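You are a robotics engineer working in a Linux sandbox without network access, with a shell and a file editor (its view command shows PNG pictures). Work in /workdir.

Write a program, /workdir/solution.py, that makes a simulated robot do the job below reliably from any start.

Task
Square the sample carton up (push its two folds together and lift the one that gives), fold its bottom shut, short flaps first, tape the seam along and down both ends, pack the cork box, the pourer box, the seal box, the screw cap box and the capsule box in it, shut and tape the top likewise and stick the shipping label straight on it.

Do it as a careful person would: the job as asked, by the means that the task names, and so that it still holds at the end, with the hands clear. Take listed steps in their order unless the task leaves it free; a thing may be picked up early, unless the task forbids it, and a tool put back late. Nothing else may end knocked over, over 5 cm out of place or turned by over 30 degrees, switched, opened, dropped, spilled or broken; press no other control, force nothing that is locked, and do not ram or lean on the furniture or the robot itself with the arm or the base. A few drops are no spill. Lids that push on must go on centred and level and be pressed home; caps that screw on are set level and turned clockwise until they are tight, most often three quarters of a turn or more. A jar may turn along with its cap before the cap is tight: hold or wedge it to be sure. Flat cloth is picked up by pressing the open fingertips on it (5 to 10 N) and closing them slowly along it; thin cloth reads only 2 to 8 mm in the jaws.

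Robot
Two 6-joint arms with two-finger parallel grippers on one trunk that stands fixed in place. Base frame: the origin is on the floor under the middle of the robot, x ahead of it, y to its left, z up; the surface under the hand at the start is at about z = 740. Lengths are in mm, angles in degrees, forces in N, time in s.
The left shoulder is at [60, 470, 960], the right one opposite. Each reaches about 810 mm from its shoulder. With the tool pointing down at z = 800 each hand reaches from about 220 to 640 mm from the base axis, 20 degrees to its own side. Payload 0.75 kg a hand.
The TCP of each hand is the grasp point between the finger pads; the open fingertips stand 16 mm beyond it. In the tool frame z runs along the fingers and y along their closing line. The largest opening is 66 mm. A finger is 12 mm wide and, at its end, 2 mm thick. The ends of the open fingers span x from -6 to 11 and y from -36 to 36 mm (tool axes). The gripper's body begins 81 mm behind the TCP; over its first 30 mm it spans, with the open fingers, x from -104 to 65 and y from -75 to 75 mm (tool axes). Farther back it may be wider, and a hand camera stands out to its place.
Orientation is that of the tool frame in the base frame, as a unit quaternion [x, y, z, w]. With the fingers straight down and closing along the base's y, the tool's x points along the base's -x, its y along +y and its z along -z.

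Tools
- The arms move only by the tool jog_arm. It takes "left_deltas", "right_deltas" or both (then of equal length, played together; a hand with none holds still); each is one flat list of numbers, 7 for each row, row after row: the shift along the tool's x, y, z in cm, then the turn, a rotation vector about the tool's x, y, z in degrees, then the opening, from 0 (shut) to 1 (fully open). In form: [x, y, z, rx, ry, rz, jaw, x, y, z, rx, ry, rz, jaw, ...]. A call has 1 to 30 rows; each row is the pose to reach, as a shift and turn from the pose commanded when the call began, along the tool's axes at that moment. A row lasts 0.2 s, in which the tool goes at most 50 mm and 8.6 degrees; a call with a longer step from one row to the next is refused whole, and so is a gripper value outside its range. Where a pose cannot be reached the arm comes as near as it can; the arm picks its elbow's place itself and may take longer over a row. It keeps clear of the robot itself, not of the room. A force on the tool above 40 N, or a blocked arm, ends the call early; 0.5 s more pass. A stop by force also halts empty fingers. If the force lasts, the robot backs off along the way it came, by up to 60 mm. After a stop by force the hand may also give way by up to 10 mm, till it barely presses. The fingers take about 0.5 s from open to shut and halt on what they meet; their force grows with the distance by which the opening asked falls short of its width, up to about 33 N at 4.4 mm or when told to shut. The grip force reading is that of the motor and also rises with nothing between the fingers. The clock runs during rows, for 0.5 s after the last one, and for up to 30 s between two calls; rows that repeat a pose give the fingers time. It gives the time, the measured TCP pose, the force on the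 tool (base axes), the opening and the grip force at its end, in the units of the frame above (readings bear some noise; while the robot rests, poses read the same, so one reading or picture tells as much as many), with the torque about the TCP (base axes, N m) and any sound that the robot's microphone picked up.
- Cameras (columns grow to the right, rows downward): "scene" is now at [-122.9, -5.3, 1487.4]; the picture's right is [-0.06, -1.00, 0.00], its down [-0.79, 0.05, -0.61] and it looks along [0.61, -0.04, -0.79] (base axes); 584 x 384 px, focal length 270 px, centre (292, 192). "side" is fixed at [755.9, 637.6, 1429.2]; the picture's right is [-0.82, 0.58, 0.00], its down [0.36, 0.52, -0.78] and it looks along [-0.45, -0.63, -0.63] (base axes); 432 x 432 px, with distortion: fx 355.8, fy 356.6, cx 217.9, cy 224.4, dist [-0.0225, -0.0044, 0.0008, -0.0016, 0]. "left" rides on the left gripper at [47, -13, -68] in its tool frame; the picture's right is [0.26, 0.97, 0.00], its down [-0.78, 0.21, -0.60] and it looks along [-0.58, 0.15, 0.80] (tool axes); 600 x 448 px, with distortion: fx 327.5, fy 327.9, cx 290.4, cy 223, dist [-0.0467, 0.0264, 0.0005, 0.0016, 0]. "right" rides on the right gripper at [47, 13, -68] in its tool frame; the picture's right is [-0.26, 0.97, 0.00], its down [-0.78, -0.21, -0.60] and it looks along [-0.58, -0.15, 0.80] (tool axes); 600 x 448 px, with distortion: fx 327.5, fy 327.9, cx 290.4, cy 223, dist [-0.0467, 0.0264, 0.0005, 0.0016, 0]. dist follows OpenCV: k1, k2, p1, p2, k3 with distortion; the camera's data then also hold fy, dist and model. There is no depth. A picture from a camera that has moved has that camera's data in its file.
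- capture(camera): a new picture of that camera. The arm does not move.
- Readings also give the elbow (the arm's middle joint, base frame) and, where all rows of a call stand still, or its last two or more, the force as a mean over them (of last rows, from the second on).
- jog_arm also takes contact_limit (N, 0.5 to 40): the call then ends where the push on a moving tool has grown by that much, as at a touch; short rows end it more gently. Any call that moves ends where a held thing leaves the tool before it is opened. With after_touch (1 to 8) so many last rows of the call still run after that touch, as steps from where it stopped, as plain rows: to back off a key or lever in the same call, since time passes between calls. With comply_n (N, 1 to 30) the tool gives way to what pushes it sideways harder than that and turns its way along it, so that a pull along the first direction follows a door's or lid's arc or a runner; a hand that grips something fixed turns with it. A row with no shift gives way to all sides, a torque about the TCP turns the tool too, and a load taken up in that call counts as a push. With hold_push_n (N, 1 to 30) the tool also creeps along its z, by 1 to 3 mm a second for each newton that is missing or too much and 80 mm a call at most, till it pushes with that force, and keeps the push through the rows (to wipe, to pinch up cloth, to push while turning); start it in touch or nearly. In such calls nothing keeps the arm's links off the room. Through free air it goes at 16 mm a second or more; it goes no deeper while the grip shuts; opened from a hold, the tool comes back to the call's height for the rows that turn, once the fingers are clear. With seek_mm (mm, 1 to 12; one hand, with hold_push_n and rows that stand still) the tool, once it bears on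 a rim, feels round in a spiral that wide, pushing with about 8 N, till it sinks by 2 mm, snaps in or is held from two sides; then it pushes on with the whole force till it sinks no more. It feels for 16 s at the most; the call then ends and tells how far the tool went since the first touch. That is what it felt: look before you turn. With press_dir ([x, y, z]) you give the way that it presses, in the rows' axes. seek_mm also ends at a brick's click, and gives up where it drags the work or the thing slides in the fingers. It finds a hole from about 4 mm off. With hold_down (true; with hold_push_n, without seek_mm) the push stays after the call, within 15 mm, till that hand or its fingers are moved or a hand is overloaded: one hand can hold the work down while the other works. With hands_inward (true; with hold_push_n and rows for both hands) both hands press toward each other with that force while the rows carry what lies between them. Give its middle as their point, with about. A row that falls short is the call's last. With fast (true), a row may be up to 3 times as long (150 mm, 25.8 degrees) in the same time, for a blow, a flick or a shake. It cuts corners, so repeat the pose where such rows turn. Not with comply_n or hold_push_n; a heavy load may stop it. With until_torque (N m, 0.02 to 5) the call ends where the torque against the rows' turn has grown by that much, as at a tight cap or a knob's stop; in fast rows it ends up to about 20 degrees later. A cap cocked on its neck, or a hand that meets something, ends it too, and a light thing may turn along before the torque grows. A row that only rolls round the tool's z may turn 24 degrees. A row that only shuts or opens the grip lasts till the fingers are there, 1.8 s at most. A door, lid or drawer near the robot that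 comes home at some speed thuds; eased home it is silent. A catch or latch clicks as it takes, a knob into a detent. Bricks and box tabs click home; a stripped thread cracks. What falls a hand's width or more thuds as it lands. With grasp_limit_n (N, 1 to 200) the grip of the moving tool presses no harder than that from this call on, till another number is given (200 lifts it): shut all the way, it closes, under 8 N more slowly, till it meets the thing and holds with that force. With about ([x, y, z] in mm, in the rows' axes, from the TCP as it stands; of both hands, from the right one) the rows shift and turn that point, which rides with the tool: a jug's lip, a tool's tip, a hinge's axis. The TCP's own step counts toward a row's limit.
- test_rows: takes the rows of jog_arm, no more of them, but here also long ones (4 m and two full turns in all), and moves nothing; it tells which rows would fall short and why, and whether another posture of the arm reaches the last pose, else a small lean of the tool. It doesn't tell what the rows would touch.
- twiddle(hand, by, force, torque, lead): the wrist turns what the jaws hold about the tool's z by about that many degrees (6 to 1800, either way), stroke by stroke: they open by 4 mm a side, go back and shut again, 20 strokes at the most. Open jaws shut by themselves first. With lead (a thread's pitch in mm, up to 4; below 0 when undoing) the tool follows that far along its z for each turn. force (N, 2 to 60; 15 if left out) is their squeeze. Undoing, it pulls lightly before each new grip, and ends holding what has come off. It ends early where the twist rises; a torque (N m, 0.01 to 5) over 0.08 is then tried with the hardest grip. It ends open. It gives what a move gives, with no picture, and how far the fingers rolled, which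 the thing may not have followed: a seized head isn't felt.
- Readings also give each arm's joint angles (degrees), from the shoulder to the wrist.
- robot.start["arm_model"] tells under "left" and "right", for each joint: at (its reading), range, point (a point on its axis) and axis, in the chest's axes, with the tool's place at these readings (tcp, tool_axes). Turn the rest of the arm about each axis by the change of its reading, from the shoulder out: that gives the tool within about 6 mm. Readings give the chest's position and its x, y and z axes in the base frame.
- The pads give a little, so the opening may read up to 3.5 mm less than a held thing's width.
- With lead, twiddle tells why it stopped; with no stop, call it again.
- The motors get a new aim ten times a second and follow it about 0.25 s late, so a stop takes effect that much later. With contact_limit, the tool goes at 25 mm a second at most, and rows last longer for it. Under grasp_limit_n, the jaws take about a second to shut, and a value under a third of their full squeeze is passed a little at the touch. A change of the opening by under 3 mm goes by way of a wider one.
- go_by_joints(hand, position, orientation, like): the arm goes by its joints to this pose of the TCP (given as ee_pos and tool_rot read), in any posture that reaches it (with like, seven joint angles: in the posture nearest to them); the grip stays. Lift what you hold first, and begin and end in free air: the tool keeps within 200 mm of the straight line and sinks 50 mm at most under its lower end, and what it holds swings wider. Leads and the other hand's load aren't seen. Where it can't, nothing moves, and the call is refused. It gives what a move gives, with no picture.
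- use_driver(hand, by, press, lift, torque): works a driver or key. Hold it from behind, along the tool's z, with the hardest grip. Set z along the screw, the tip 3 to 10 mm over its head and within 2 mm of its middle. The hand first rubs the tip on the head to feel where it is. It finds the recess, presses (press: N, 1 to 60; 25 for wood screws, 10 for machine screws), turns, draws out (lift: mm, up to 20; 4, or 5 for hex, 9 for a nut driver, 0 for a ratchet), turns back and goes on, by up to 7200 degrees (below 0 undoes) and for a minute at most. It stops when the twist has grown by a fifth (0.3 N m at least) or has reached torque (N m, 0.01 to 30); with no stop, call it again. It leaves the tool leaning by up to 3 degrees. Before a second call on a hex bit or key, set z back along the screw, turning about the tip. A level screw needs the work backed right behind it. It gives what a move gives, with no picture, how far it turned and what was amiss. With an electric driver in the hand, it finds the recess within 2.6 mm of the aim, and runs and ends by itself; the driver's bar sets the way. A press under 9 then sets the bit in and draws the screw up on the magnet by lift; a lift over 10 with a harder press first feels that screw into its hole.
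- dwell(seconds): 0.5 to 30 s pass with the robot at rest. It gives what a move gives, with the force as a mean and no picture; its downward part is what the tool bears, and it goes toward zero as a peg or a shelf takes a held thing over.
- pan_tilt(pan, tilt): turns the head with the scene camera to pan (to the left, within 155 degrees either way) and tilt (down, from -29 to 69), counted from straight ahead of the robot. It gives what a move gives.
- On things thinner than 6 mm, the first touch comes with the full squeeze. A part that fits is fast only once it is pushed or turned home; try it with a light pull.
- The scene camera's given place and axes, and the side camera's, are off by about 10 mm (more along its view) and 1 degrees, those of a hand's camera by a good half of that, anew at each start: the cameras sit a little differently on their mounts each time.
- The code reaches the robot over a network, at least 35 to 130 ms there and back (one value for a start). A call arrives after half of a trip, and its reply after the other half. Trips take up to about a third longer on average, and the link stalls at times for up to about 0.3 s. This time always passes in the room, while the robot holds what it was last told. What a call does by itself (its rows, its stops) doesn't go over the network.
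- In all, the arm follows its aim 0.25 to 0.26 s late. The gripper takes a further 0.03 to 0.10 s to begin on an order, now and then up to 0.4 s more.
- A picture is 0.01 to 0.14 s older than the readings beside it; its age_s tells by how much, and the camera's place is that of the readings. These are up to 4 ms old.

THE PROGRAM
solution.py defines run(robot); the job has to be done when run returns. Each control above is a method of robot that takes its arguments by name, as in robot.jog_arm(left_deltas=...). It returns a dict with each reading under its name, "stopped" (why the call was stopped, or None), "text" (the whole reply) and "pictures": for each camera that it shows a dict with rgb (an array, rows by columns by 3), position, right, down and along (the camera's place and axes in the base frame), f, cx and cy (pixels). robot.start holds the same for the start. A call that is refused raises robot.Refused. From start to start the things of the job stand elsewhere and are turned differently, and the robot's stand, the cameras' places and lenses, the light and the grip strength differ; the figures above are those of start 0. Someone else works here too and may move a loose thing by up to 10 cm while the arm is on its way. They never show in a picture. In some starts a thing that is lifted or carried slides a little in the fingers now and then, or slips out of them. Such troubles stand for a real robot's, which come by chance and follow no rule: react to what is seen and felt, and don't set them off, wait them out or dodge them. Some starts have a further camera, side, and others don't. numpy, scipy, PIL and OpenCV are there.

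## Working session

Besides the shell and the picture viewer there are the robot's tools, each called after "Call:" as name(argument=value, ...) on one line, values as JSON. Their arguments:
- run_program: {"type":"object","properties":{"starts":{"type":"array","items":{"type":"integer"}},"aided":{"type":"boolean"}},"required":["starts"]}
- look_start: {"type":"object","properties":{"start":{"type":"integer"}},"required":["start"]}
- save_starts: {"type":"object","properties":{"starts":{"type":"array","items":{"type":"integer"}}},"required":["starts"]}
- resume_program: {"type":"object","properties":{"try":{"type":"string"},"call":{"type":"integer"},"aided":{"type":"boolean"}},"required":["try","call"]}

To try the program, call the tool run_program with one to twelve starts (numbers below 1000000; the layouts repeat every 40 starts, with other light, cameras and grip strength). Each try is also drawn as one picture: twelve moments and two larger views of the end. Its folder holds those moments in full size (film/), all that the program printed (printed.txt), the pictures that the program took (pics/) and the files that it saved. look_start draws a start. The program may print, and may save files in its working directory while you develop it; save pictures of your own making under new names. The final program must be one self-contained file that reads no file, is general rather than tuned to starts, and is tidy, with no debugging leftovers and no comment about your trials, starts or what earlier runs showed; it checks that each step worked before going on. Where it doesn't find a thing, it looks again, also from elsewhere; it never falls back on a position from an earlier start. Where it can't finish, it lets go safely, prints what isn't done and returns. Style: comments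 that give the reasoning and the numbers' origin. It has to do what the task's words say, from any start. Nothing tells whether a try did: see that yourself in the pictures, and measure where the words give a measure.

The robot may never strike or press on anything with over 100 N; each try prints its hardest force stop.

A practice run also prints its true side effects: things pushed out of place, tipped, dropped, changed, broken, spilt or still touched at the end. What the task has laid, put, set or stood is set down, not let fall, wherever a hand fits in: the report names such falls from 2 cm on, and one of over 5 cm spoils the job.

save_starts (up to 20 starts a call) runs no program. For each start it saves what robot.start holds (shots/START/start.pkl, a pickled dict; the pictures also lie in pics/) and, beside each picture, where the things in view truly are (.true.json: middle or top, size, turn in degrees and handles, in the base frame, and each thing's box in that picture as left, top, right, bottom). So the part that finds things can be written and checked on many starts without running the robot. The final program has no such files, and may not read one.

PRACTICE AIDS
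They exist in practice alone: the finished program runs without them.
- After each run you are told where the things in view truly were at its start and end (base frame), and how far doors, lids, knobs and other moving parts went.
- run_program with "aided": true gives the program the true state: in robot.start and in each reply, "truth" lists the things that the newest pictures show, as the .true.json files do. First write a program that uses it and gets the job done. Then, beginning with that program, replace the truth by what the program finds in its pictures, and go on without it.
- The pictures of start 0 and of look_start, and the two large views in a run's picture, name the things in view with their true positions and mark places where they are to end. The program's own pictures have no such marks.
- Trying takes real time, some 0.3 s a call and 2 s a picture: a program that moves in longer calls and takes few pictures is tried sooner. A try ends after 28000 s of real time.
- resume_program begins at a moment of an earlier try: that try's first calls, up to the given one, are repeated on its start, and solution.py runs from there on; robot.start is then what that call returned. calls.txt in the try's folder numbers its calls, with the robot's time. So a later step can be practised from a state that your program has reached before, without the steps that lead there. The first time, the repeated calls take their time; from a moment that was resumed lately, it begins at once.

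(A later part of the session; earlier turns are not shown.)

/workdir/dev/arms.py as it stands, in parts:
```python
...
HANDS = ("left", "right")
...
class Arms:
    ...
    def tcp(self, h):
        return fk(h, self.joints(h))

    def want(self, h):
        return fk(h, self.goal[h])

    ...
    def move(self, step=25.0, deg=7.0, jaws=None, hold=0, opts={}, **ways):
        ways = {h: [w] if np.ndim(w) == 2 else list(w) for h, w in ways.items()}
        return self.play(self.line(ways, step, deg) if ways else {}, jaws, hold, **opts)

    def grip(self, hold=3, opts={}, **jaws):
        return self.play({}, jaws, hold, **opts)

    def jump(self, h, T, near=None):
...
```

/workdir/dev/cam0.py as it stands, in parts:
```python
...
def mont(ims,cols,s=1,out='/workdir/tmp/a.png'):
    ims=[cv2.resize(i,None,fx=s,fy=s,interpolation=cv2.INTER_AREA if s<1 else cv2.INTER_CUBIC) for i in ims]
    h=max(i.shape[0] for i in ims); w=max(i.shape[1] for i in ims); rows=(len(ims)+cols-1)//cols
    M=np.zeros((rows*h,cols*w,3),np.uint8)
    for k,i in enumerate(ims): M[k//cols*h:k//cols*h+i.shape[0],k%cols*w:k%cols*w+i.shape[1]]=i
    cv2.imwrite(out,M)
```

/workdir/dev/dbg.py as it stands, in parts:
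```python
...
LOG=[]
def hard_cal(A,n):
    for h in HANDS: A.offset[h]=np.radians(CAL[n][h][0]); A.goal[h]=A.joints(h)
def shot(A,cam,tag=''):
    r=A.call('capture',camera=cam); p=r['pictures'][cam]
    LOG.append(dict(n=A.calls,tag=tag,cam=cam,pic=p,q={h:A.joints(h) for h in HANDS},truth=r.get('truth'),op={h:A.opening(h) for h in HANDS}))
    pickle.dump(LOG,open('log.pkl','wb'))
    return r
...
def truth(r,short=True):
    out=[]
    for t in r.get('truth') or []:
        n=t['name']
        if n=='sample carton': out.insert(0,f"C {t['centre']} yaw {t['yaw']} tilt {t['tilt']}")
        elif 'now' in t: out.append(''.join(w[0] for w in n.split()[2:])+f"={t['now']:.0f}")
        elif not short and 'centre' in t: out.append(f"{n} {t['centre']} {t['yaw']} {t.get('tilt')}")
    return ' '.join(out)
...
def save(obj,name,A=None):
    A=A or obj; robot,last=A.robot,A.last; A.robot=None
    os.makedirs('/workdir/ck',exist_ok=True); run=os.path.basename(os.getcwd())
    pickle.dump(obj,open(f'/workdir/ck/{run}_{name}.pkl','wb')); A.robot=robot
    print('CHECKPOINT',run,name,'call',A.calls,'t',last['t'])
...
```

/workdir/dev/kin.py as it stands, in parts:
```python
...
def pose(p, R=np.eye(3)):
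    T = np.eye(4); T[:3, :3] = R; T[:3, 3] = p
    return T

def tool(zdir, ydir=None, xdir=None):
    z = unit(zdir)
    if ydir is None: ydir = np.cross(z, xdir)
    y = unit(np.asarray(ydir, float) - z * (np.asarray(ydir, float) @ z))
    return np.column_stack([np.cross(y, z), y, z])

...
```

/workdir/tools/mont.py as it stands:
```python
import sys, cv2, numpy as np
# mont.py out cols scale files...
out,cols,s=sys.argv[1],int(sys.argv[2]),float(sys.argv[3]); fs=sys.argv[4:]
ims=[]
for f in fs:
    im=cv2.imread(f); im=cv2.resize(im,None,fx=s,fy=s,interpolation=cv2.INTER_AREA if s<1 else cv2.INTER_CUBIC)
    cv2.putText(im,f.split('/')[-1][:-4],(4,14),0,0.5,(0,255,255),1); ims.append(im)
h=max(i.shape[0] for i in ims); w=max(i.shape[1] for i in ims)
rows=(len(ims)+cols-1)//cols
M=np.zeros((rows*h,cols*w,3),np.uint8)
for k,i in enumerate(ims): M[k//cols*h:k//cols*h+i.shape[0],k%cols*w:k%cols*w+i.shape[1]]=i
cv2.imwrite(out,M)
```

Call:
run_program(starts=[8], aided=true)

```text
start 8: the program ran to its end; ended at 24 s after 24 calls; force stops 0; side effects: sample carton right is still touched; picture: runs/008_start8/film.png
truly, at the start (base frame, mm): sample carton middle [445.0, -165.0, 742.0], turned -90.0 degrees; cork box middle [326.0, 32.0, 759.0], turned -162.0 degrees; sample carton inside top [400.0, -165.0, 828.0], turned -90.0 degrees; pourer box middle [420.0, 50.0, 760.0], turned -93.0 degrees; seal box middle [342.0, 160.0, 757.0], turned -141.0 degrees; screw cap box middle [372.0, 253.0, 758.0], turned -11.0 degrees; capsule box middle [498.0, 204.0, 760.0], turned -21.0 degrees; shipping label middle [605.0, 60.0, 815.0], turned -90.0 degrees; sample carton left bottom flap middle [355.0, -130.0, 749.0], turned to 0.0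 degrees (shut 90.0, open 0.0); sample carton front bottom flap middle [351.0, -165.0, 742.0], turned to 0.0 degrees (shut 90.0, open 0.0); sample carton left wall middle [445.0, -130.0, 749.0], turned to 2.0 degrees (shut 90.0, open 0.0); sample carton left top flap middle [535.0, -130.0, 749.0], turned to 0.0 degrees (shut 90.0, open 0.0); sample carton back bottom flap middle [351.0, -335.0, 752.0], turned to 0.0 degrees (shut 90.0, open 0.0); sample carton front top flap middle [539.0, -165.0, 742.0], turned to 0.0 degrees (shut 90.0, open 0.0); sample carton back wall middle [445.0, -335.0, 752.0], turned to 178.0 degrees (shut 90.0, open 0.0); sample carton right bottom flap middle [355.0, -370.0, 745.0], turned to -0.0 degrees (shut 90.0, open 0.0)
truly, at the end (base frame, mm): sample carton middle [442.0, -206.0, 798.0], turned -88.0 degrees; cork box middle [326.0, 32.0, 759.0], turned -162.0 degrees; sample carton inside top [397.0, -167.0, 875.0], turned -88.0 degrees; pourer box middle [423.0, 58.0, 760.0], turned -89.0 degrees; seal box middle [342.0, 160.0, 757.0], turned -141.0 degrees; screw cap box middle [372.0, 253.0, 758.0], turned -11.0 degrees; capsule box middle [498.0, 204.0, 760.0], turned -21.0 degrees; shipping label middle [605.0, 60.0, 815.0], turned -90.0 degrees; sample carton right wall middle [447.0, -386.0, 898.0], turned to 2.0 degrees (shut 90.0, open 0.0); sample carton back wall middle [446.0, -351.0, 887.0], turned to 178.0 degrees (shut 90.0, open 0.0); sample carton right bottom flap middle [357.0, -388.0, 898.0], turned to -0.0 degrees (shut 90.0, open 0.0); sample carton back bottom flap middle [352.0, -354.0, 887.0], turned to 0.0 degrees (shut 90.0, open 0.0); sample carton back top flap middle [540.0, -349.0, 887.0], turned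 to 0.0 degrees (shut 90.0, open 0.0); sample carton left wall middle [441.0, -172.0, 788.0], turned to 2.0 degrees (shut 90.0, open 0.0); sample carton left bottom flap middle [351.0, -175.0, 788.0], turned to 0.0 degrees (shut 90.0, open 0.0); sample carton left top flap middle [531.0, -170.0, 788.0], turned to 0.0 degrees (shut 90.0, open 0.0)
truly, parts that move: sample carton left bottom flap turns from 90 (shut) to 0 (open) degrees: 0 at the start, 0 to 0 on the way, 0 at the end; sample carton front bottom flap turns from 90 (shut) to 0 (open) degrees: 0 at the start, 0 to 0 on the way, 0 at the end; sample carton left wall turns from 90 (shut) to 0 (open) degrees: 2 at the start, 2 to 2.1 on the way, 2 at the end; sample carton left top flap turns from 90 (shut) to 0 (open) degrees: 0 at the start, 0 to 0 on the way, 0 at the end; sample carton back bottom flap turns from 90 (shut) to 0 (open) degrees: 0 at the start, 0 to 0 on the way, 0 at the end; sample carton front top flap turns from 90 (shut) to 0 (open) degrees: 0 at the start, 0 to 0 on the way, 0 at the end; sample carton back wall turns from 90 (shut) to 0 (open) degrees: 178 at the start, 177.9 to 178 on the way, 178 at the end; sample carton right bottom flap turns from 90 (shut) to 0 (open) degrees: -0 at the start, -0 to -0 on the way, -0 at the end
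-1.6 -0.2  1.8] 0.6d F [-7.1 10.1  4.8] op 0.0; r [ 424.5 -441.7  770.2] err [-0.5  0.2  0.7] 0.2d F [1.9 0.8 3.8] op 66.0;
5 pushed l [421.5 -34.4 756.5] err [0.2 1.5 1.8] 0.5d F [-8.6 12.3  5. ] op 0.0; r [ 424.8 -425.5  769.7] err [-0.2 -3.6  0.3] 0.3d F [ 7.4 -4.5 -3.9] op 66.0;
6 pushed right C [446.0, -160.0, 742.0] yaw -90.0 tilt 0 rw=2 rbf=-0 lw=2 bw=178 lbf=0 bbf=0 fbf=0 btf=0
7 th5 l [422.9 -33.6 756.7] err [1.5 2.3 2. ] 0.4d F [-7.2 11.9  4.3] op 0.0; r [ 424.4 -425.8  781.8] err [-0.6 -4.6 -2.1] 0.7d F [ 1.8 -2.1 -6.6] op 66.0;
8 th5 right C [447.0, -160.0, 745.0] yaw -91.0 tilt 2 rw=2 rbf=-0 lw=2 bw=178 lbf=0 bbf=0 rtf=-0 fbf=0
9 th10 l [423.1 -33.4 756.6] err [1.8 2.4 1.9] 0.3d F [-7.8 11.9  5.1] op 0.0; r [ 425.1 -426.5  795.9] err [ 0.1 -8.  -2.9] 0.9d F [ 0.3 -2.9 -7.2] op 66.0;
10 th10 right C [447.0, -159.0, 749.0] yaw -91.0 tilt 3 rw=2 lw=2 rbf=-0 bw=178 lbf=0 bbf=0 rtf=-0 fbf=0
11 th20 l [424.1 -32.9 756.8] err [2.8 3.  2.1] 0.3d F [-7.4 11.6  4.8] op 0.0; r [ 425.4 -418.7  824.9] err [ 0.4 -9.  -1.2] 1.0d F [ 0.4 -4.  -4.7] op 66.0;
12 th20 right C [448.0, -158.0, 759.0] yaw -91.0 tilt 8 rw=2 rbf=-0 lw=2 bw=178 lbf=0 bbf=0 rtf=-0 fbf=0
13 th35 l [424.9 -32.9 756.6] err [3.6 2.9 1.9] 0.2d F [-1.5  3.1  2.2] op 0.0; r [ 426.2 -395.5  861. ] err [ 1.2 -3.6 -0.5] 0.8d F [ 2.  -3.3 -4.6] op 66.0;
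14 th35 side C [449.0, -156.0, 772.0] yaw -90.0 tilt 15 rw=2 rbf=-0 bw=178 lw=2 lbf=0 bbf=0 rtf=-0 fbf=0
15 th50 l [425.  -33.2 756.5] err [3.7 2.7 1.8] 0.1d F [-1.7  4.1  5. ] op 0.0; r [ 425.4 -373.   891.4] err [ 0.4 -2.6 -0.4] 0.4d F [ 1.3 -1.  -6.2] op 66.0;
16 th50 side C [450.0, -154.0, 782.0] yaw -90.0 tilt 19 rw=2 bw=178 rbf=-0 lw=2 bbf=0 lbf=0 rtf=-0 btf=0
17 th70 l [425.  -33.2 756.6] err [3.7 2.6 1.9] 0.1d F [-1.   2.9  4.5] op 0.0; r [ 423.8 -326.8  916.4] err [-1.2 -2.5 -1.2] 0.8d F [ 2.2 -2.7 -3.9] op 66.0;
18 th70 side C [450.0, -149.0, 794.0] yaw -90.0 tilt 26 rw=2 bw=178 rbf=-0 bbf=0 lw=2 lbf=0 rtf=-0 btf=0
19 th90 l [435.6 -23.9 756.4] err [14.3 11.9  1.7] 1.6d F [-1.6  9.4  7.1] op 0.0; r [ 443.  -309.8  932.6] err [ 18.  -37.9   6.6] 5.4d F [ -3.5 -18.5   7. ] op 66.0;
20 th90 side C [461.0, -137.0, 799.0] yaw -90.0 tilt 29 rw=2 bw=178 rbf=-0 lw=2 bbf=0 lbf=0 rtf=-0 btf=0
CHECKPOINT 008_start8 up call 20 t 18.5
23 released side C [442.0, -206.0, 798.0] yaw -88.0 tilt 28 rw=2 bw=178 rbf=-0 bbf=0 rtf=-0 btf=0 lw=2 lbf=0
24 released scene C [442.0, -206.0, 798.0] yaw -88.0 tilt 28 rw=2 bw=178 rbf=-0 bbf=0 rtf=-0 btf=0 lw=2 lbf=0
```

```bash
cd /workdir; cat > tools/last.sh <<'E'
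#!/bin/bash
# last.sh [cols] [scale] [from] [to]: montage of the newest run's pictures (after the start's)
R=$(ls -d /workdir/runs/* | tail -1)
python3 /workdir/tools/mont.py /workdir/tmp/a.png ${1:-4} ${2:-0.7} $(ls $R/pics/*.png | grep -v /000_ | sed -n "${3:-1},${4:-99}p")
E
chmod +x tools/last.sh; tools/last.sh 5 0.6;  head -5 $(ls -d runs/* | tail -1)/printed.txt
```

```text
3 low l [420.  -32.  787.5] err [-1.3 -0.2  2.8] 0.5d F [ 1.2 -1.5  3.2] op 0.0; r [ 424.  -441.3  798.8] err [-1.   0.5  0.4] 0.5d F [ 0.8 -0.7  3.6] op 66.0;
4 down l [419.7 -32.1 757.5] err [-1.6 -0.2  1.8] 0.6d F [-7.1 10.1  4.8] op 0.0; r [ 424.5 -441.7  770.2] err [-0.5  0.2  0.7] 0.2d F [1.9 0.8 3.8] op 66.0;
5 pushed l [421.5 -34.4 756.5] err [0.2 1.5 1.8] 0.5d F [-8.6 12.3  5. ] op 0.0; r [ 424.8 -425.5  769.7] err [-0.2 -3.6  0.3] 0.3d F [ 7.4 -4.5 -3.9] op 66.0;
6 pushed right C [446.0, -160.0, 742.0] yaw -90.0 tilt 0 rw=2 rbf=-0 lw=2 bw=178 lbf=0 bbf=0 fbf=0 btf=0
7 th5 l [422.9 -33.6 756.7] err [1.5 2.3 2. ] 0.4d F [-7.2 11.9  4.3] op 0.0; r [ 424.4 -425.8  781.8] err [-0.6 -4.6 -2.1] 0.7d F [ 1.8 -2.1 -6.6] op 66.0;
```

View /workdir/tmp/a.png

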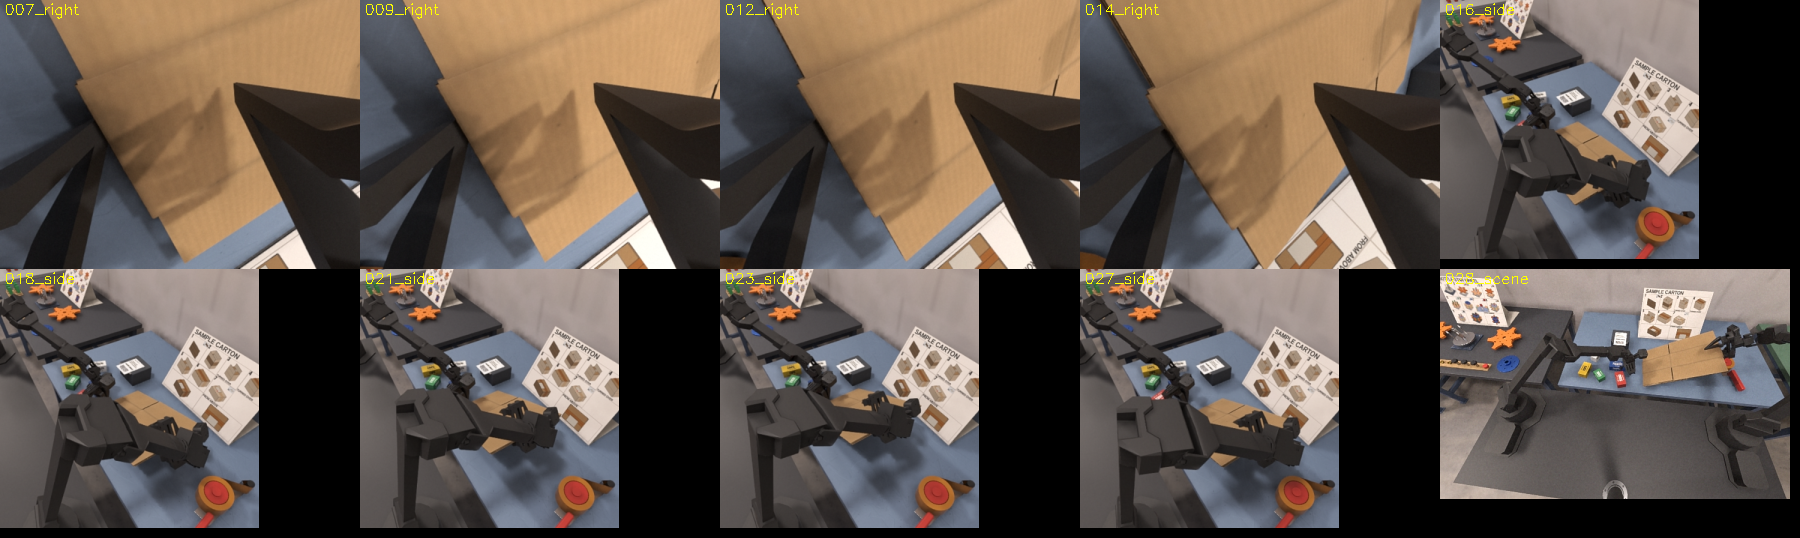

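```bash
cd /workdir; cat >> dev/dbg.py <<'E'
def brief(A,tag,cam='scene',hands=HANDS):
    r=shot(A,cam,tag)
    print(A.calls,tag,*[f"{h[0]}e{(A.tcp(h)[:3,3]-A.want(h)[:3,3]).round().astype(int)}F{np.array(A.last[h+'_force']).round().astype(int)}".replace('  ',' ') for h in hands],truth(r))
E
cat > solution.py <<'E'
import sys; sys.path.insert(0,'/workdir/dev')
from dbg import *
def run(robot):
    A=Arms(robot); hard_cal(A,8)
    W=lambda u,v,z: np.array([445+v,-165-u,740+z])
    tip=lambda p,R,y=0: pose(np.array(p)-16*R[:,2]-y*R[:,1],R)
    RR=lambda t: tool([0,np.sin(np.radians(t)),-np.cos(np.radians(t))],[0,1,0]); RL=tool([0.25,-0.35,-1],[1,0.3,0])
    A.jump('left',tip(W(-128,-20,120),RL)); A.jump('right',tip(W(300,-20,120),RR(22),-33))
    A.move(left=tip(W(-128,-20,30),RL),right=tip(W(300,-20,30),RR(22),-33),jaws={'left':0})
    A.move(left=tip(W(-128,-20,0),RL),right=tip(W(300,-20,1),RR(22),-33),step=8)
    A.move(left=tip(W(-120,-20,-3),RL),right=tip(W(282,-20,1),RR(22),-33),step=5)
    A.move(right=tip(W(282,-20,25),RR(22),-33),step=5); brief(A,'lift','side')
    for s in (8,16,24,32,40,48):
        if A.move(left=tip(W(-120+s*0.7,-20-0.4*s,-3-0.1*s),RL),right=tip(W(282-s,-20,25-0.1*s),RR(22+0.1*s),-33),step=5): break
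        brief(A,s,'side')
    brief(A,'end','left');brief(A,'end','right')
E
```

```text
(no output)
```

Call:
run_program(starts=[8], aided=true)

```text
start 8: the program ran to its end; ended at 16 s after 18 calls; force stops 1, the hardest at 40 N; side effects: sample carton right is still touched; sample carton left is still touched; picture: runs/009_start8/film.png
truly, at the start (base frame, mm): sample carton middle [445.0, -165.0, 742.0], turned -90.0 degrees; cork box middle [326.0, 32.0, 759.0], turned -162.0 degrees; sample carton inside top [400.0, -165.0, 828.0], turned -90.0 degrees; pourer box middle [420.0, 50.0, 760.0], turned -93.0 degrees; seal box middle [342.0, 160.0, 757.0], turned -141.0 degrees; screw cap box middle [372.0, 253.0, 758.0], turned -11.0 degrees; capsule box middle [498.0, 204.0, 760.0], turned -21.0 degrees; shipping label middle [605.0, 60.0, 815.0], turned -90.0 degrees; sample carton left bottom flap middle [355.0, -130.0, 749.0], turned to 0.0 degrees (shut 90.0, open 0.0); sample carton front bottom flap middle [351.0, -165.0, 742.0], turned to 0.0 degrees (shut 90.0, open 0.0); sample carton left wall middle [445.0, -130.0, 749.0], turned to 2.0 degrees (shut 90.0, open 0.0); sample carton left top flap middle [535.0, -130.0, 749.0], turned to 0.0 degrees (shut 90.0, open 0.0); sample carton back bottom flap middle [351.0, -335.0, 752.0], turned to 0.0 degrees (shut 90.0, open 0.0); sample carton front top flap middle [539.0, -165.0, 742.0], turned to 0.0 degrees (shut 90.0, open 0.0); sample carton back wall middle [445.0, -335.0, 752.0], turned to 178.0 degrees (shut 90.0, open 0.0); sample carton right bottom flap middle [355.0, -370.0, 745.0], turned to -0.0 degrees (shut 90.0, open 0.0)
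truly, at the end (base frame, mm): sample carton middle [460.0, -165.0, 747.0], turned -92.0 degrees; cork box middle [326.0, 32.0, 759.0], turned -162.0 degrees; sample carton inside top [415.0, -160.0, 833.0], turned -92.0 degrees; pourer box middle [420.0, 50.0, 760.0], turned -93.0 degrees; seal box middle [342.0, 160.0, 757.0], turned -141.0 degrees; screw cap box middle [372.0, 253.0, 758.0], turned -11.0 degrees; capsule box middle [498.0, 204.0, 760.0], turned -21.0 degrees; shipping label middle [605.0, 60.0, 815.0], turned -90.0 degrees; sample carton right bottom flap middle [362.0, -366.0, 758.0], turned to -0.0 degrees (shut 90.0, open 0.0); sample carton left wall middle [461.0, -130.0, 752.0], turned to 2.0 degrees (shut 90.0, open 0.0); sample carton back wall middle [454.0, -334.0, 763.0], turned to 178.0 degrees (shut 90.0, open 0.0); sample carton left bottom flap middle [371.0, -127.0, 752.0], turned to 0.0 degrees (shut 90.0, open 0.0); sample carton back bottom flap middle [360.0, -331.0, 763.0], turned to 0.0 degrees (shut 90.0, open 0.0); sample carton front bottom flap middle [366.0, -162.0, 747.0], turned to -0.0 degrees (shut 90.0, open 0.0); sample carton left top flap middle [551.0, -133.0, 752.0], turned to 0.0 degrees (shut 90.0, open 0.0); sample carton back top flap middle [547.0, -338.0, 763.0], turned to 0.0 degrees (shut 90.0, open 0.0)
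truly, parts that move: sample carton left bottom flap turns from 90 (shut) to 0 (open) degrees: 0 at the start, 0 to 0 on the way, 0 at the end; sample carton front bottom flap turns from 90 (shut) to 0 (open) degrees: 0 at the start, 0 to 0 on the way, -0 at the end; sample carton left wall turns from 90 (shut) to 0 (open) degrees: 2 at the start, 2 to 2 on the way, 2 at the end; sample carton left top flap turns from 90 (shut) to 0 (open) degrees: 0 at the start, 0 to 0 on the way, 0 at the end; sample carton back bottom flap turns from 90 (shut) to 0 (open) degrees: 0 at the start, 0 to 0 on the way, 0 at the end; sample carton front top flap turns from 90 (shut) to 0 (open) degrees: 0 at the start, 0 to 0 on the way, 0 at the end; sample carton back wall turns from 90 (shut) to 0 (open) degrees: 178 at the start, 178 to 178 on the way, 178 at the end; sample carton right bottom flap turns from 90 (shut) to 0 (open) degrees: -0 at the start, -0 to -0 on the way, -0 at the end
7 lift le[3 3 5]F[-8 13 7] re[-2 -4 -2]F[ 1 -2 -6] C [447.0, -163.0, 748.0] yaw -91.0 tilt 3 rbf=-0 lw=2 bw=178 lbf=0 bbf=0 fbf=-0 ltf=0 btf=0
9 8 le[9 7 6]F[-11 20 11] re[ 1 -13 -1]F[ 2 -8 2] C [450.0, -164.0, 748.0] yaw -91.0 tilt 3 rbf=-0 lw=2 bw=178 lbf=0 bbf=0 fbf=-0 ltf=0 btf=0
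11 16 le[14 12 6]F[-12 23 14] re[ 2 -21 -1]F[ 0 -12  3] C [451.0, -165.0, 748.0] yaw -91.0 tilt 3 rbf=-0 lw=2 bw=178 lbf=0 bbf=0 fbf=-0 ltf=0 btf=0
13 24 le[21 17 7]F[-14 28 16] re[ 3 -29 -3]F[ -1 -16  4] C [454.0, -165.0, 747.0] yaw -91.0 tilt 3 rbf=-0 lw=2 bw=178 lbf=0 bbf=0 fbf=-0 ltf=0 btf=0
15 32 le[27 23 8]F[-13 30 17] re[ 4 -37 -3]F[ -4 -18  3] C [456.0, -165.0, 747.0] yaw -92.0 tilt 3 rbf=-0 lw=2 bw=178 lbf=0 bbf=0 fbf=-0 ltf=0 btf=0
call 16 stopped in row 2 (left hand): the force on the tool passed its limit at 40 N (the readings are from after the stop); the commanded pose is now the measured one ['stops so far: 1, the hardest at 40 N', 'stopped in row 2 (left hand): the force on the tool passed its limit at 40 N (the readings are from after the stop); the commanded pose is now the measured one']
17 end le[0 0 0]F[ 4 -6 -2] re[0 0 0]F[ 1 0 -1] C [460.0, -165.0, 747.0] yaw -92.0 tilt 2 rbf=-0 lw=2 bw=178 lbf=0 bbf=0 fbf=-0 ltf=0 btf=0
18 end le[0 0 0]F[ 4 -6 -2] re[0 0 0]F[ 1 0 -1] C [460.0, -165.0, 747.0] yaw -92.0 tilt 2 rbf=-0 lw=2 bw=178 lbf=0 bbf=0 fbf=-0 ltf=0 btf=0
```

```bash
cd /workdir; python3 - <<'E'
import cv2,numpy as np,glob,sys
sys.path[:0]=['dev']
from cam0 import mont
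g=lambda im:(255*(im/255.)**0.55).astype(np.uint8)
R=sorted(glob.glob('runs/009_start8/pics/*.png'))
a=cv2.imread('runs/005_start8/pics/012_left.png')[70:200,60:330]
b=cv2.imread('runs/005_start8/pics/016_right.png')[100:230,210:480]
c=cv2.imread(R[-2])[90:220,160:430]; d=cv2.imread(R[-1])[130:260,100:370]
mont([g(x) for x in (a,b,c,d)],2,2.8)
E
```

```text
(no output)
```

View /workdir/tmp/a.png

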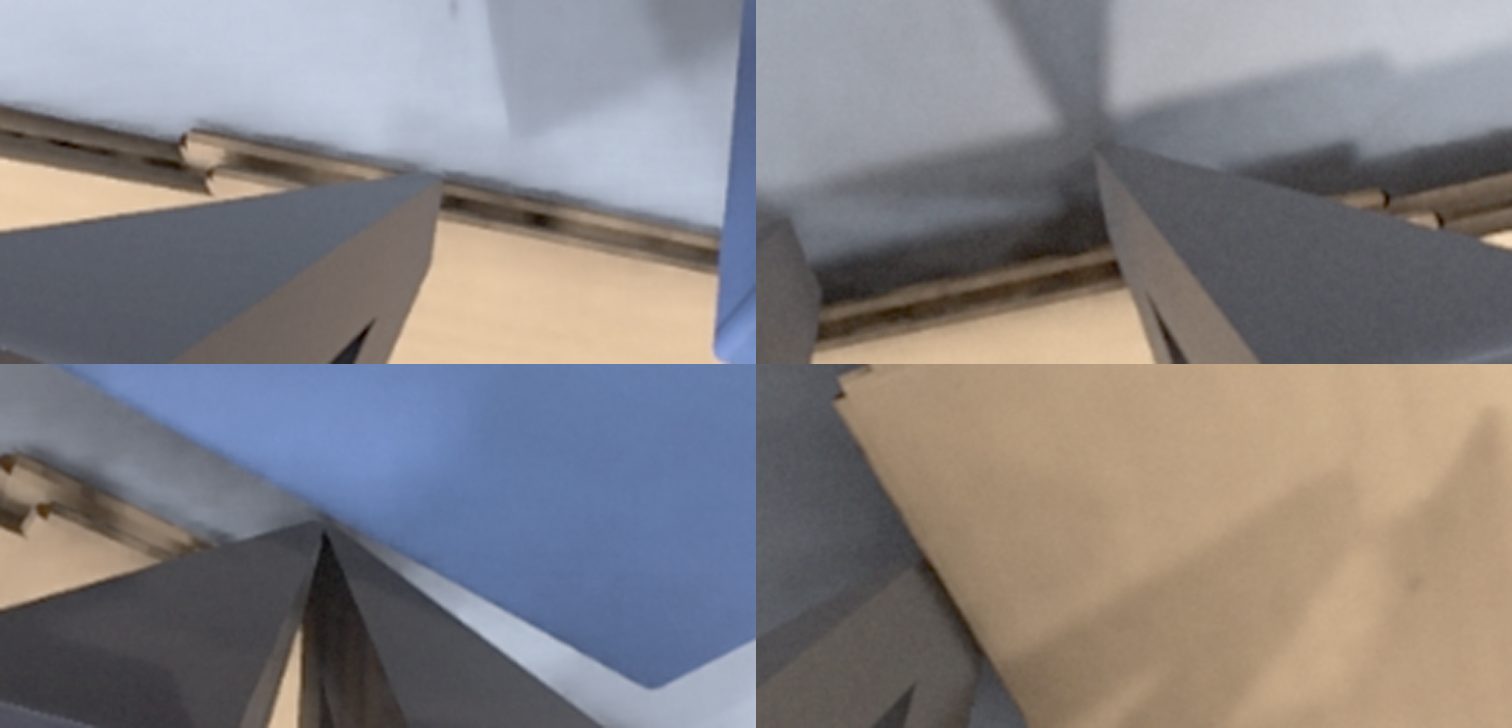

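```bash
cd /workdir
cat >> dev/dbg.py <<'E'
def carton(r):
    for t in r['truth']:
        if t['name']=='sample carton': return t
def angle(r,names=('left wall','right wall')):
    for t in r['truth']:
        if t['name'] in ['sample carton '+n for n in names]: return t['now']
E
cat > solution.py <<'E'
import sys; sys.path.insert(0,'/workdir/dev')
from dbg import *
def run(robot):
    A=Arms(robot); hard_cal(A,8)
    O=np.array([445,-165,740.]); yaw=-90
    W=lambda u,v,z: O+rz(np.radians(yaw))@[u,v,z]
    tip=lambda p,R,y=0: pose(np.array(p)-16*R[:,2]-y*R[:,1],R)
    RR=lambda t: tool([0.25,np.sin(np.radians(t)),-np.cos(np.radians(t))],[0,1,0]); RL=tool([0.2,-0.38,-1],[1,0.0,0])
    A.jump('left',tip(W(-128,-25,120),RL)); A.jump('right',tip(W(300,-25,120),RR(22))); A.grip(left=0,right=0)
    for zl,zr,tl in ((2,9,30),(2,11.5,30),(2,6,22),(2,3,15)):
        R=RR(tl)
        A.move(left=tip(W(-134,-25,20),RL),right=tip(W(300,-25,20),R))
        A.move(left=tip(W(-134,-25,zl),RL),right=tip(W(300,-25,zr),R),step=6)
        A.move(left=tip(W(-124,-25,zl),RL),right=tip(W(289,-25,zr),R),step=5); print('z',A.tcp('left')@[0,0,16,1],A.tcp('right')@[0,0,16,1])
        for s in (15,32):
            if A.move(left=tip(W(-124+s*0.65,-25-0.6*s,zl-0.15*s),RL),right=tip(W(289-s,-25,zr+0.1*s),R),step=5): break
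            brief(A,s,'side')
        if angle(LOG[-1])>5: break
        A.move(right=tip(W(289-s,-25,zr+22),R),step=4); brief(A,'lift','side')
        if angle(LOG[-1])>5: break
        A.move(right=tip(W(289-s,-25,zr),R),step=8)
        A.move(left=tip(W(-134,-25,zl),RL),right=tip(W(305,-25,zr),R),step=10)
        c=carton(shot(A,'side')); O[:2]=c['centre'][:2]; yaw=c['yaw']
    save(A,'end')
E
```

```text
(no output)
```

Call:
run_program(starts=[8], aided=true)

```text
start 8: the program ran to its end; ended at 26 s after 24 calls; force stops 0; side effects: sample carton is still touched; sample carton back is still touched; sample carton left is still touched; picture: runs/010_start8/film.png
truly, at the start (base frame, mm): sample carton middle [445.0, -165.0, 742.0], turned -90.0 degrees; cork box middle [326.0, 32.0, 759.0], turned -162.0 degrees; sample carton inside top [400.0, -165.0, 828.0], turned -90.0 degrees; pourer box middle [420.0, 50.0, 760.0], turned -93.0 degrees; seal box middle [342.0, 160.0, 757.0], turned -141.0 degrees; screw cap box middle [372.0, 253.0, 758.0], turned -11.0 degrees; capsule box middle [498.0, 204.0, 760.0], turned -21.0 degrees; shipping label middle [605.0, 60.0, 815.0], turned -90.0 degrees; sample carton left bottom flap middle [355.0, -130.0, 749.0], turned to 0.0 degrees (shut 90.0, open 0.0); sample carton front bottom flap middle [351.0, -165.0, 742.0], turned to 0.0 degrees (shut 90.0, open 0.0); sample carton left wall middle [445.0, -130.0, 749.0], turned to 2.0 degrees (shut 90.0, open 0.0); sample carton left top flap middle [535.0, -130.0, 749.0], turned to 0.0 degrees (shut 90.0, open 0.0); sample carton back bottom flap middle [351.0, -335.0, 752.0], turned to 0.0 degrees (shut 90.0, open 0.0); sample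 carton front top flap middle [539.0, -165.0, 742.0], turned to 0.0 degrees (shut 90.0, open 0.0); sample carton back wall middle [445.0, -335.0, 752.0], turned to 178.0 degrees (shut 90.0, open 0.0); sample carton right bottom flap middle [355.0, -370.0, 745.0], turned to -0.0 degrees (shut 90.0, open 0.0)
truly, at the end (base frame, mm): sample carton middle [452.0, -157.0, 742.0], turned -91.0 degrees; cork box middle [326.0, 32.0, 759.0], turned -162.0 degrees; sample carton inside top [408.0, -157.0, 829.0], turned -91.0 degrees; pourer box middle [420.0, 58.0, 760.0], turned -93.0 degrees; seal box middle [342.0, 160.0, 757.0], turned -141.0 degrees; screw cap box middle [372.0, 253.0, 758.0], turned -11.0 degrees; capsule box middle [498.0, 204.0, 760.0], turned -21.0 degrees; shipping label middle [605.0, 60.0, 815.0], turned -90.0 degrees; sample carton left wall middle [453.0, -121.0, 759.0], turned to 9.1 degrees (shut 90.0, open 0.0); sample carton right wall middle [451.0, -361.0, 755.0], turned to 9.1 degrees (shut 90.0, open 0.0); sample carton left bottom flap middle [363.0, -120.0, 759.0], turned to 0.0 degrees (shut 90.0, open 0.0); sample carton right bottom flap middle [361.0, -360.0, 755.0], turned to -0.0 degrees (shut 90.0, open 0.0); sample carton back wall middle [451.0, -325.0, 772.0], turned to 170.9 degrees (shut 90.0, open 0.0); sample carton front bottom flap middle [359.0, -156.0, 742.0], turned to 0.0 degrees (shut 90.0, open 0.0); sample carton back bottom flap middle [357.0, -324.0, 772.0], turned to 0.0 degrees (shut 90.0, open 0.0); sample carton left top flap middle [543.0, -121.0, 759.0], turned to 0.0 degrees (shut 90.0, open 0.0)
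truly, parts that move: sample carton left bottom flap turns from 90 (shut) to 0 (open) degrees: 0 at the start, 0 to 0 on the way, 0 at the end; sample carton front bottom flap turns from 90 (shut) to 0 (open) degrees: 0 at the start, 0 to 0 on the way, 0 at the end; sample carton left wall turns from 90 (shut) to 0 (open) degrees: 2 at the start, 2 to 9.1 on the way, 9.1 at the end; sample carton left top flap turns from 90 (shut) to 0 (open) degrees: 0 at the start, 0 to 0 on the way, 0 at the end; sample carton back bottom flap turns from 90 (shut) to 0 (open) degrees: 0 at the start, 0 to 0 on the way, 0 at the end; sample carton front top flap turns from 90 (shut) to 0 (open) degrees: 0 at the start, 0 to 0 on the way, 0 at the end; sample carton back wall turns from 90 (shut) to 0 (open) degrees: 178 at the start, 170.9 to 178 on the way, 170.9 at the end; sample carton right bottom flap turns from 90 (shut) to 0 (open) degrees: -0 at the start, -0 to -0 on the way, -0 at the end
z [420.5 -40.4 742.1   1. ] [ 419.6 -455.6  747.9    1. ]
8 15 le[11 10 2]F[-10 17  7] re[ 1 -14  0]F[ 5 -9 0] C [448.0, -161.0, 743.0] yaw -90.0 tilt 0 lw=2 lbf=0 rbf=-0 bw=178 fbf=0 bbf=0 ltf=0
10 32 le[25 20 4]F[-4 17 7] re[ 4 -31 -1]F[ 5 -16 -6] C [452.0, -162.0, 743.0] yaw -90.0 tilt 0 lw=2 lbf=0 rbf=-0 bw=178 fbf=-0 bbf=0 ltf=0
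12 lift le[25 20 4]F[-6 20 13] re[ 4 -31 -1]F[ 4 -16 -5] C [452.0, -162.0, 748.0] yaw -90.0 tilt 3 lw=2 lbf=0 rbf=-0 bw=178 fbf=-0 bbf=0 ltf=0
z [420.4 -34.9 742.5   1. ] [ 420.5 -450.6  751.3    1. ]
20 15 le[11 10 2]F[-10 18  7] re[ 1 -14  0]F[ 5 -8 0] C [449.0, -156.0, 742.0] yaw -91.0 tilt 0 lw=2 lbf=0 rbf=-0 bw=178 fbf=0 bbf=0 ltf=0
22 32 le[24 20 4]F[-11 25 12] re[ 4 -31 -1]F[ 4 -16 -1] C [452.0, -157.0, 742.0] yaw -91.0 tilt 0 lw=2 lbf=0 rbf=-0 bw=178 fbf=0 bbf=0 ltf=0
24 lift le[24 20 4]F[-9 23 12] re[ 5 -29  0]F[ 4 -15 -5] C [452.0, -157.0, 742.0] yaw -91.0 tilt 0 lw=9 lbf=0 rbf=-0 bw=171 fbf=0 bbf=0 ltf=0
CHECKPOINT 010_start8 end call 24 t 26.2
```

```bash
cd /workdir; ls; ls dev tools runs ck; cat solution.py
```

```text
ck
dev
pics
runs
shots
solution.py
start0
tmp
tools
ck:
005_start8_pushed.pkl
005_start8_up.pkl
007_start8_pushed.pkl
007_start8_up.pkl
008_start8_up.pkl
010_start8_end.pkl

dev:
__pycache__
arm0.py
arms.py
cam0.py
dbg.py
kin.py

runs:
003_start0
004_start26
004_start8
005_start8
006_start8
007_start8
008_start8
009_start8
010_start8

tools:
last.sh
mont.py
truth.py
up.py
vw.py
import sys; sys.path.insert(0,'/workdir/dev')
from dbg import *
def run(robot):
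    A=Arms(robot); hard_cal(A,8)
    O=np.array([445,-165,740.]); yaw=-90
    W=lambda u,v,z: O+rz(np.radians(yaw))@[u,v,z]
    tip=lambda p,R,y=0: pose(np.array(p)-16*R[:,2]-y*R[:,1],R)
    RR=lambda t: tool([0.25,np.sin(np.radians(t)),-np.cos(np.radians(t))],[0,1,0]); RL=tool([0.2,-0.38,-1],[1,0.0,0])
    A.jump('left',tip(W(-128,-25,120),RL)); A.jump('right',tip(W(300,-25,120),RR(22))); A.grip(left=0,right=0)
    for zl,zr,tl in ((2,9,30),(2,11.5,30),(2,6,22),(2,3,15)):
        R=RR(tl)
        A.move(left=tip(W(-134,-25,20),RL),right=tip(W(300,-25,20),R))
        A.move(left=tip(W(-134,-25,zl),RL),right=tip(W(300,-25,zr),R),step=6)
        A.move(left=tip(W(-124,-25,zl),RL),right=tip(W(289,-25,zr),R),step=5); print('z',A.tcp('left')@[0,0,16,1],A.tcp('right')@[0,0,16,1])
        for s in (15,32):
            if A.move(left=tip(W(-124+s*0.65,-25-0.6*s,zl-0.15*s),RL),right=tip(W(289-s,-25,zr+0.1*s),R),step=5): break
            brief(A,s,'side')
        if angle(LOG[-1])>5: break
        A.move(right=tip(W(289-s,-25,zr+22),R),step=4); brief(A,'lift','side')
        if angle(LOG[-1])>5: break
        A.move(right=tip(W(289-s,-25,zr),R),step=8)
        A.move(left=tip(W(-134,-25,zl),RL),right=tip(W(305,-25,zr),R),step=10)
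        c=carton(shot(A,'side')); O[:2]=c['centre'][:2]; yaw=c['yaw']
    save(A,'end')
```

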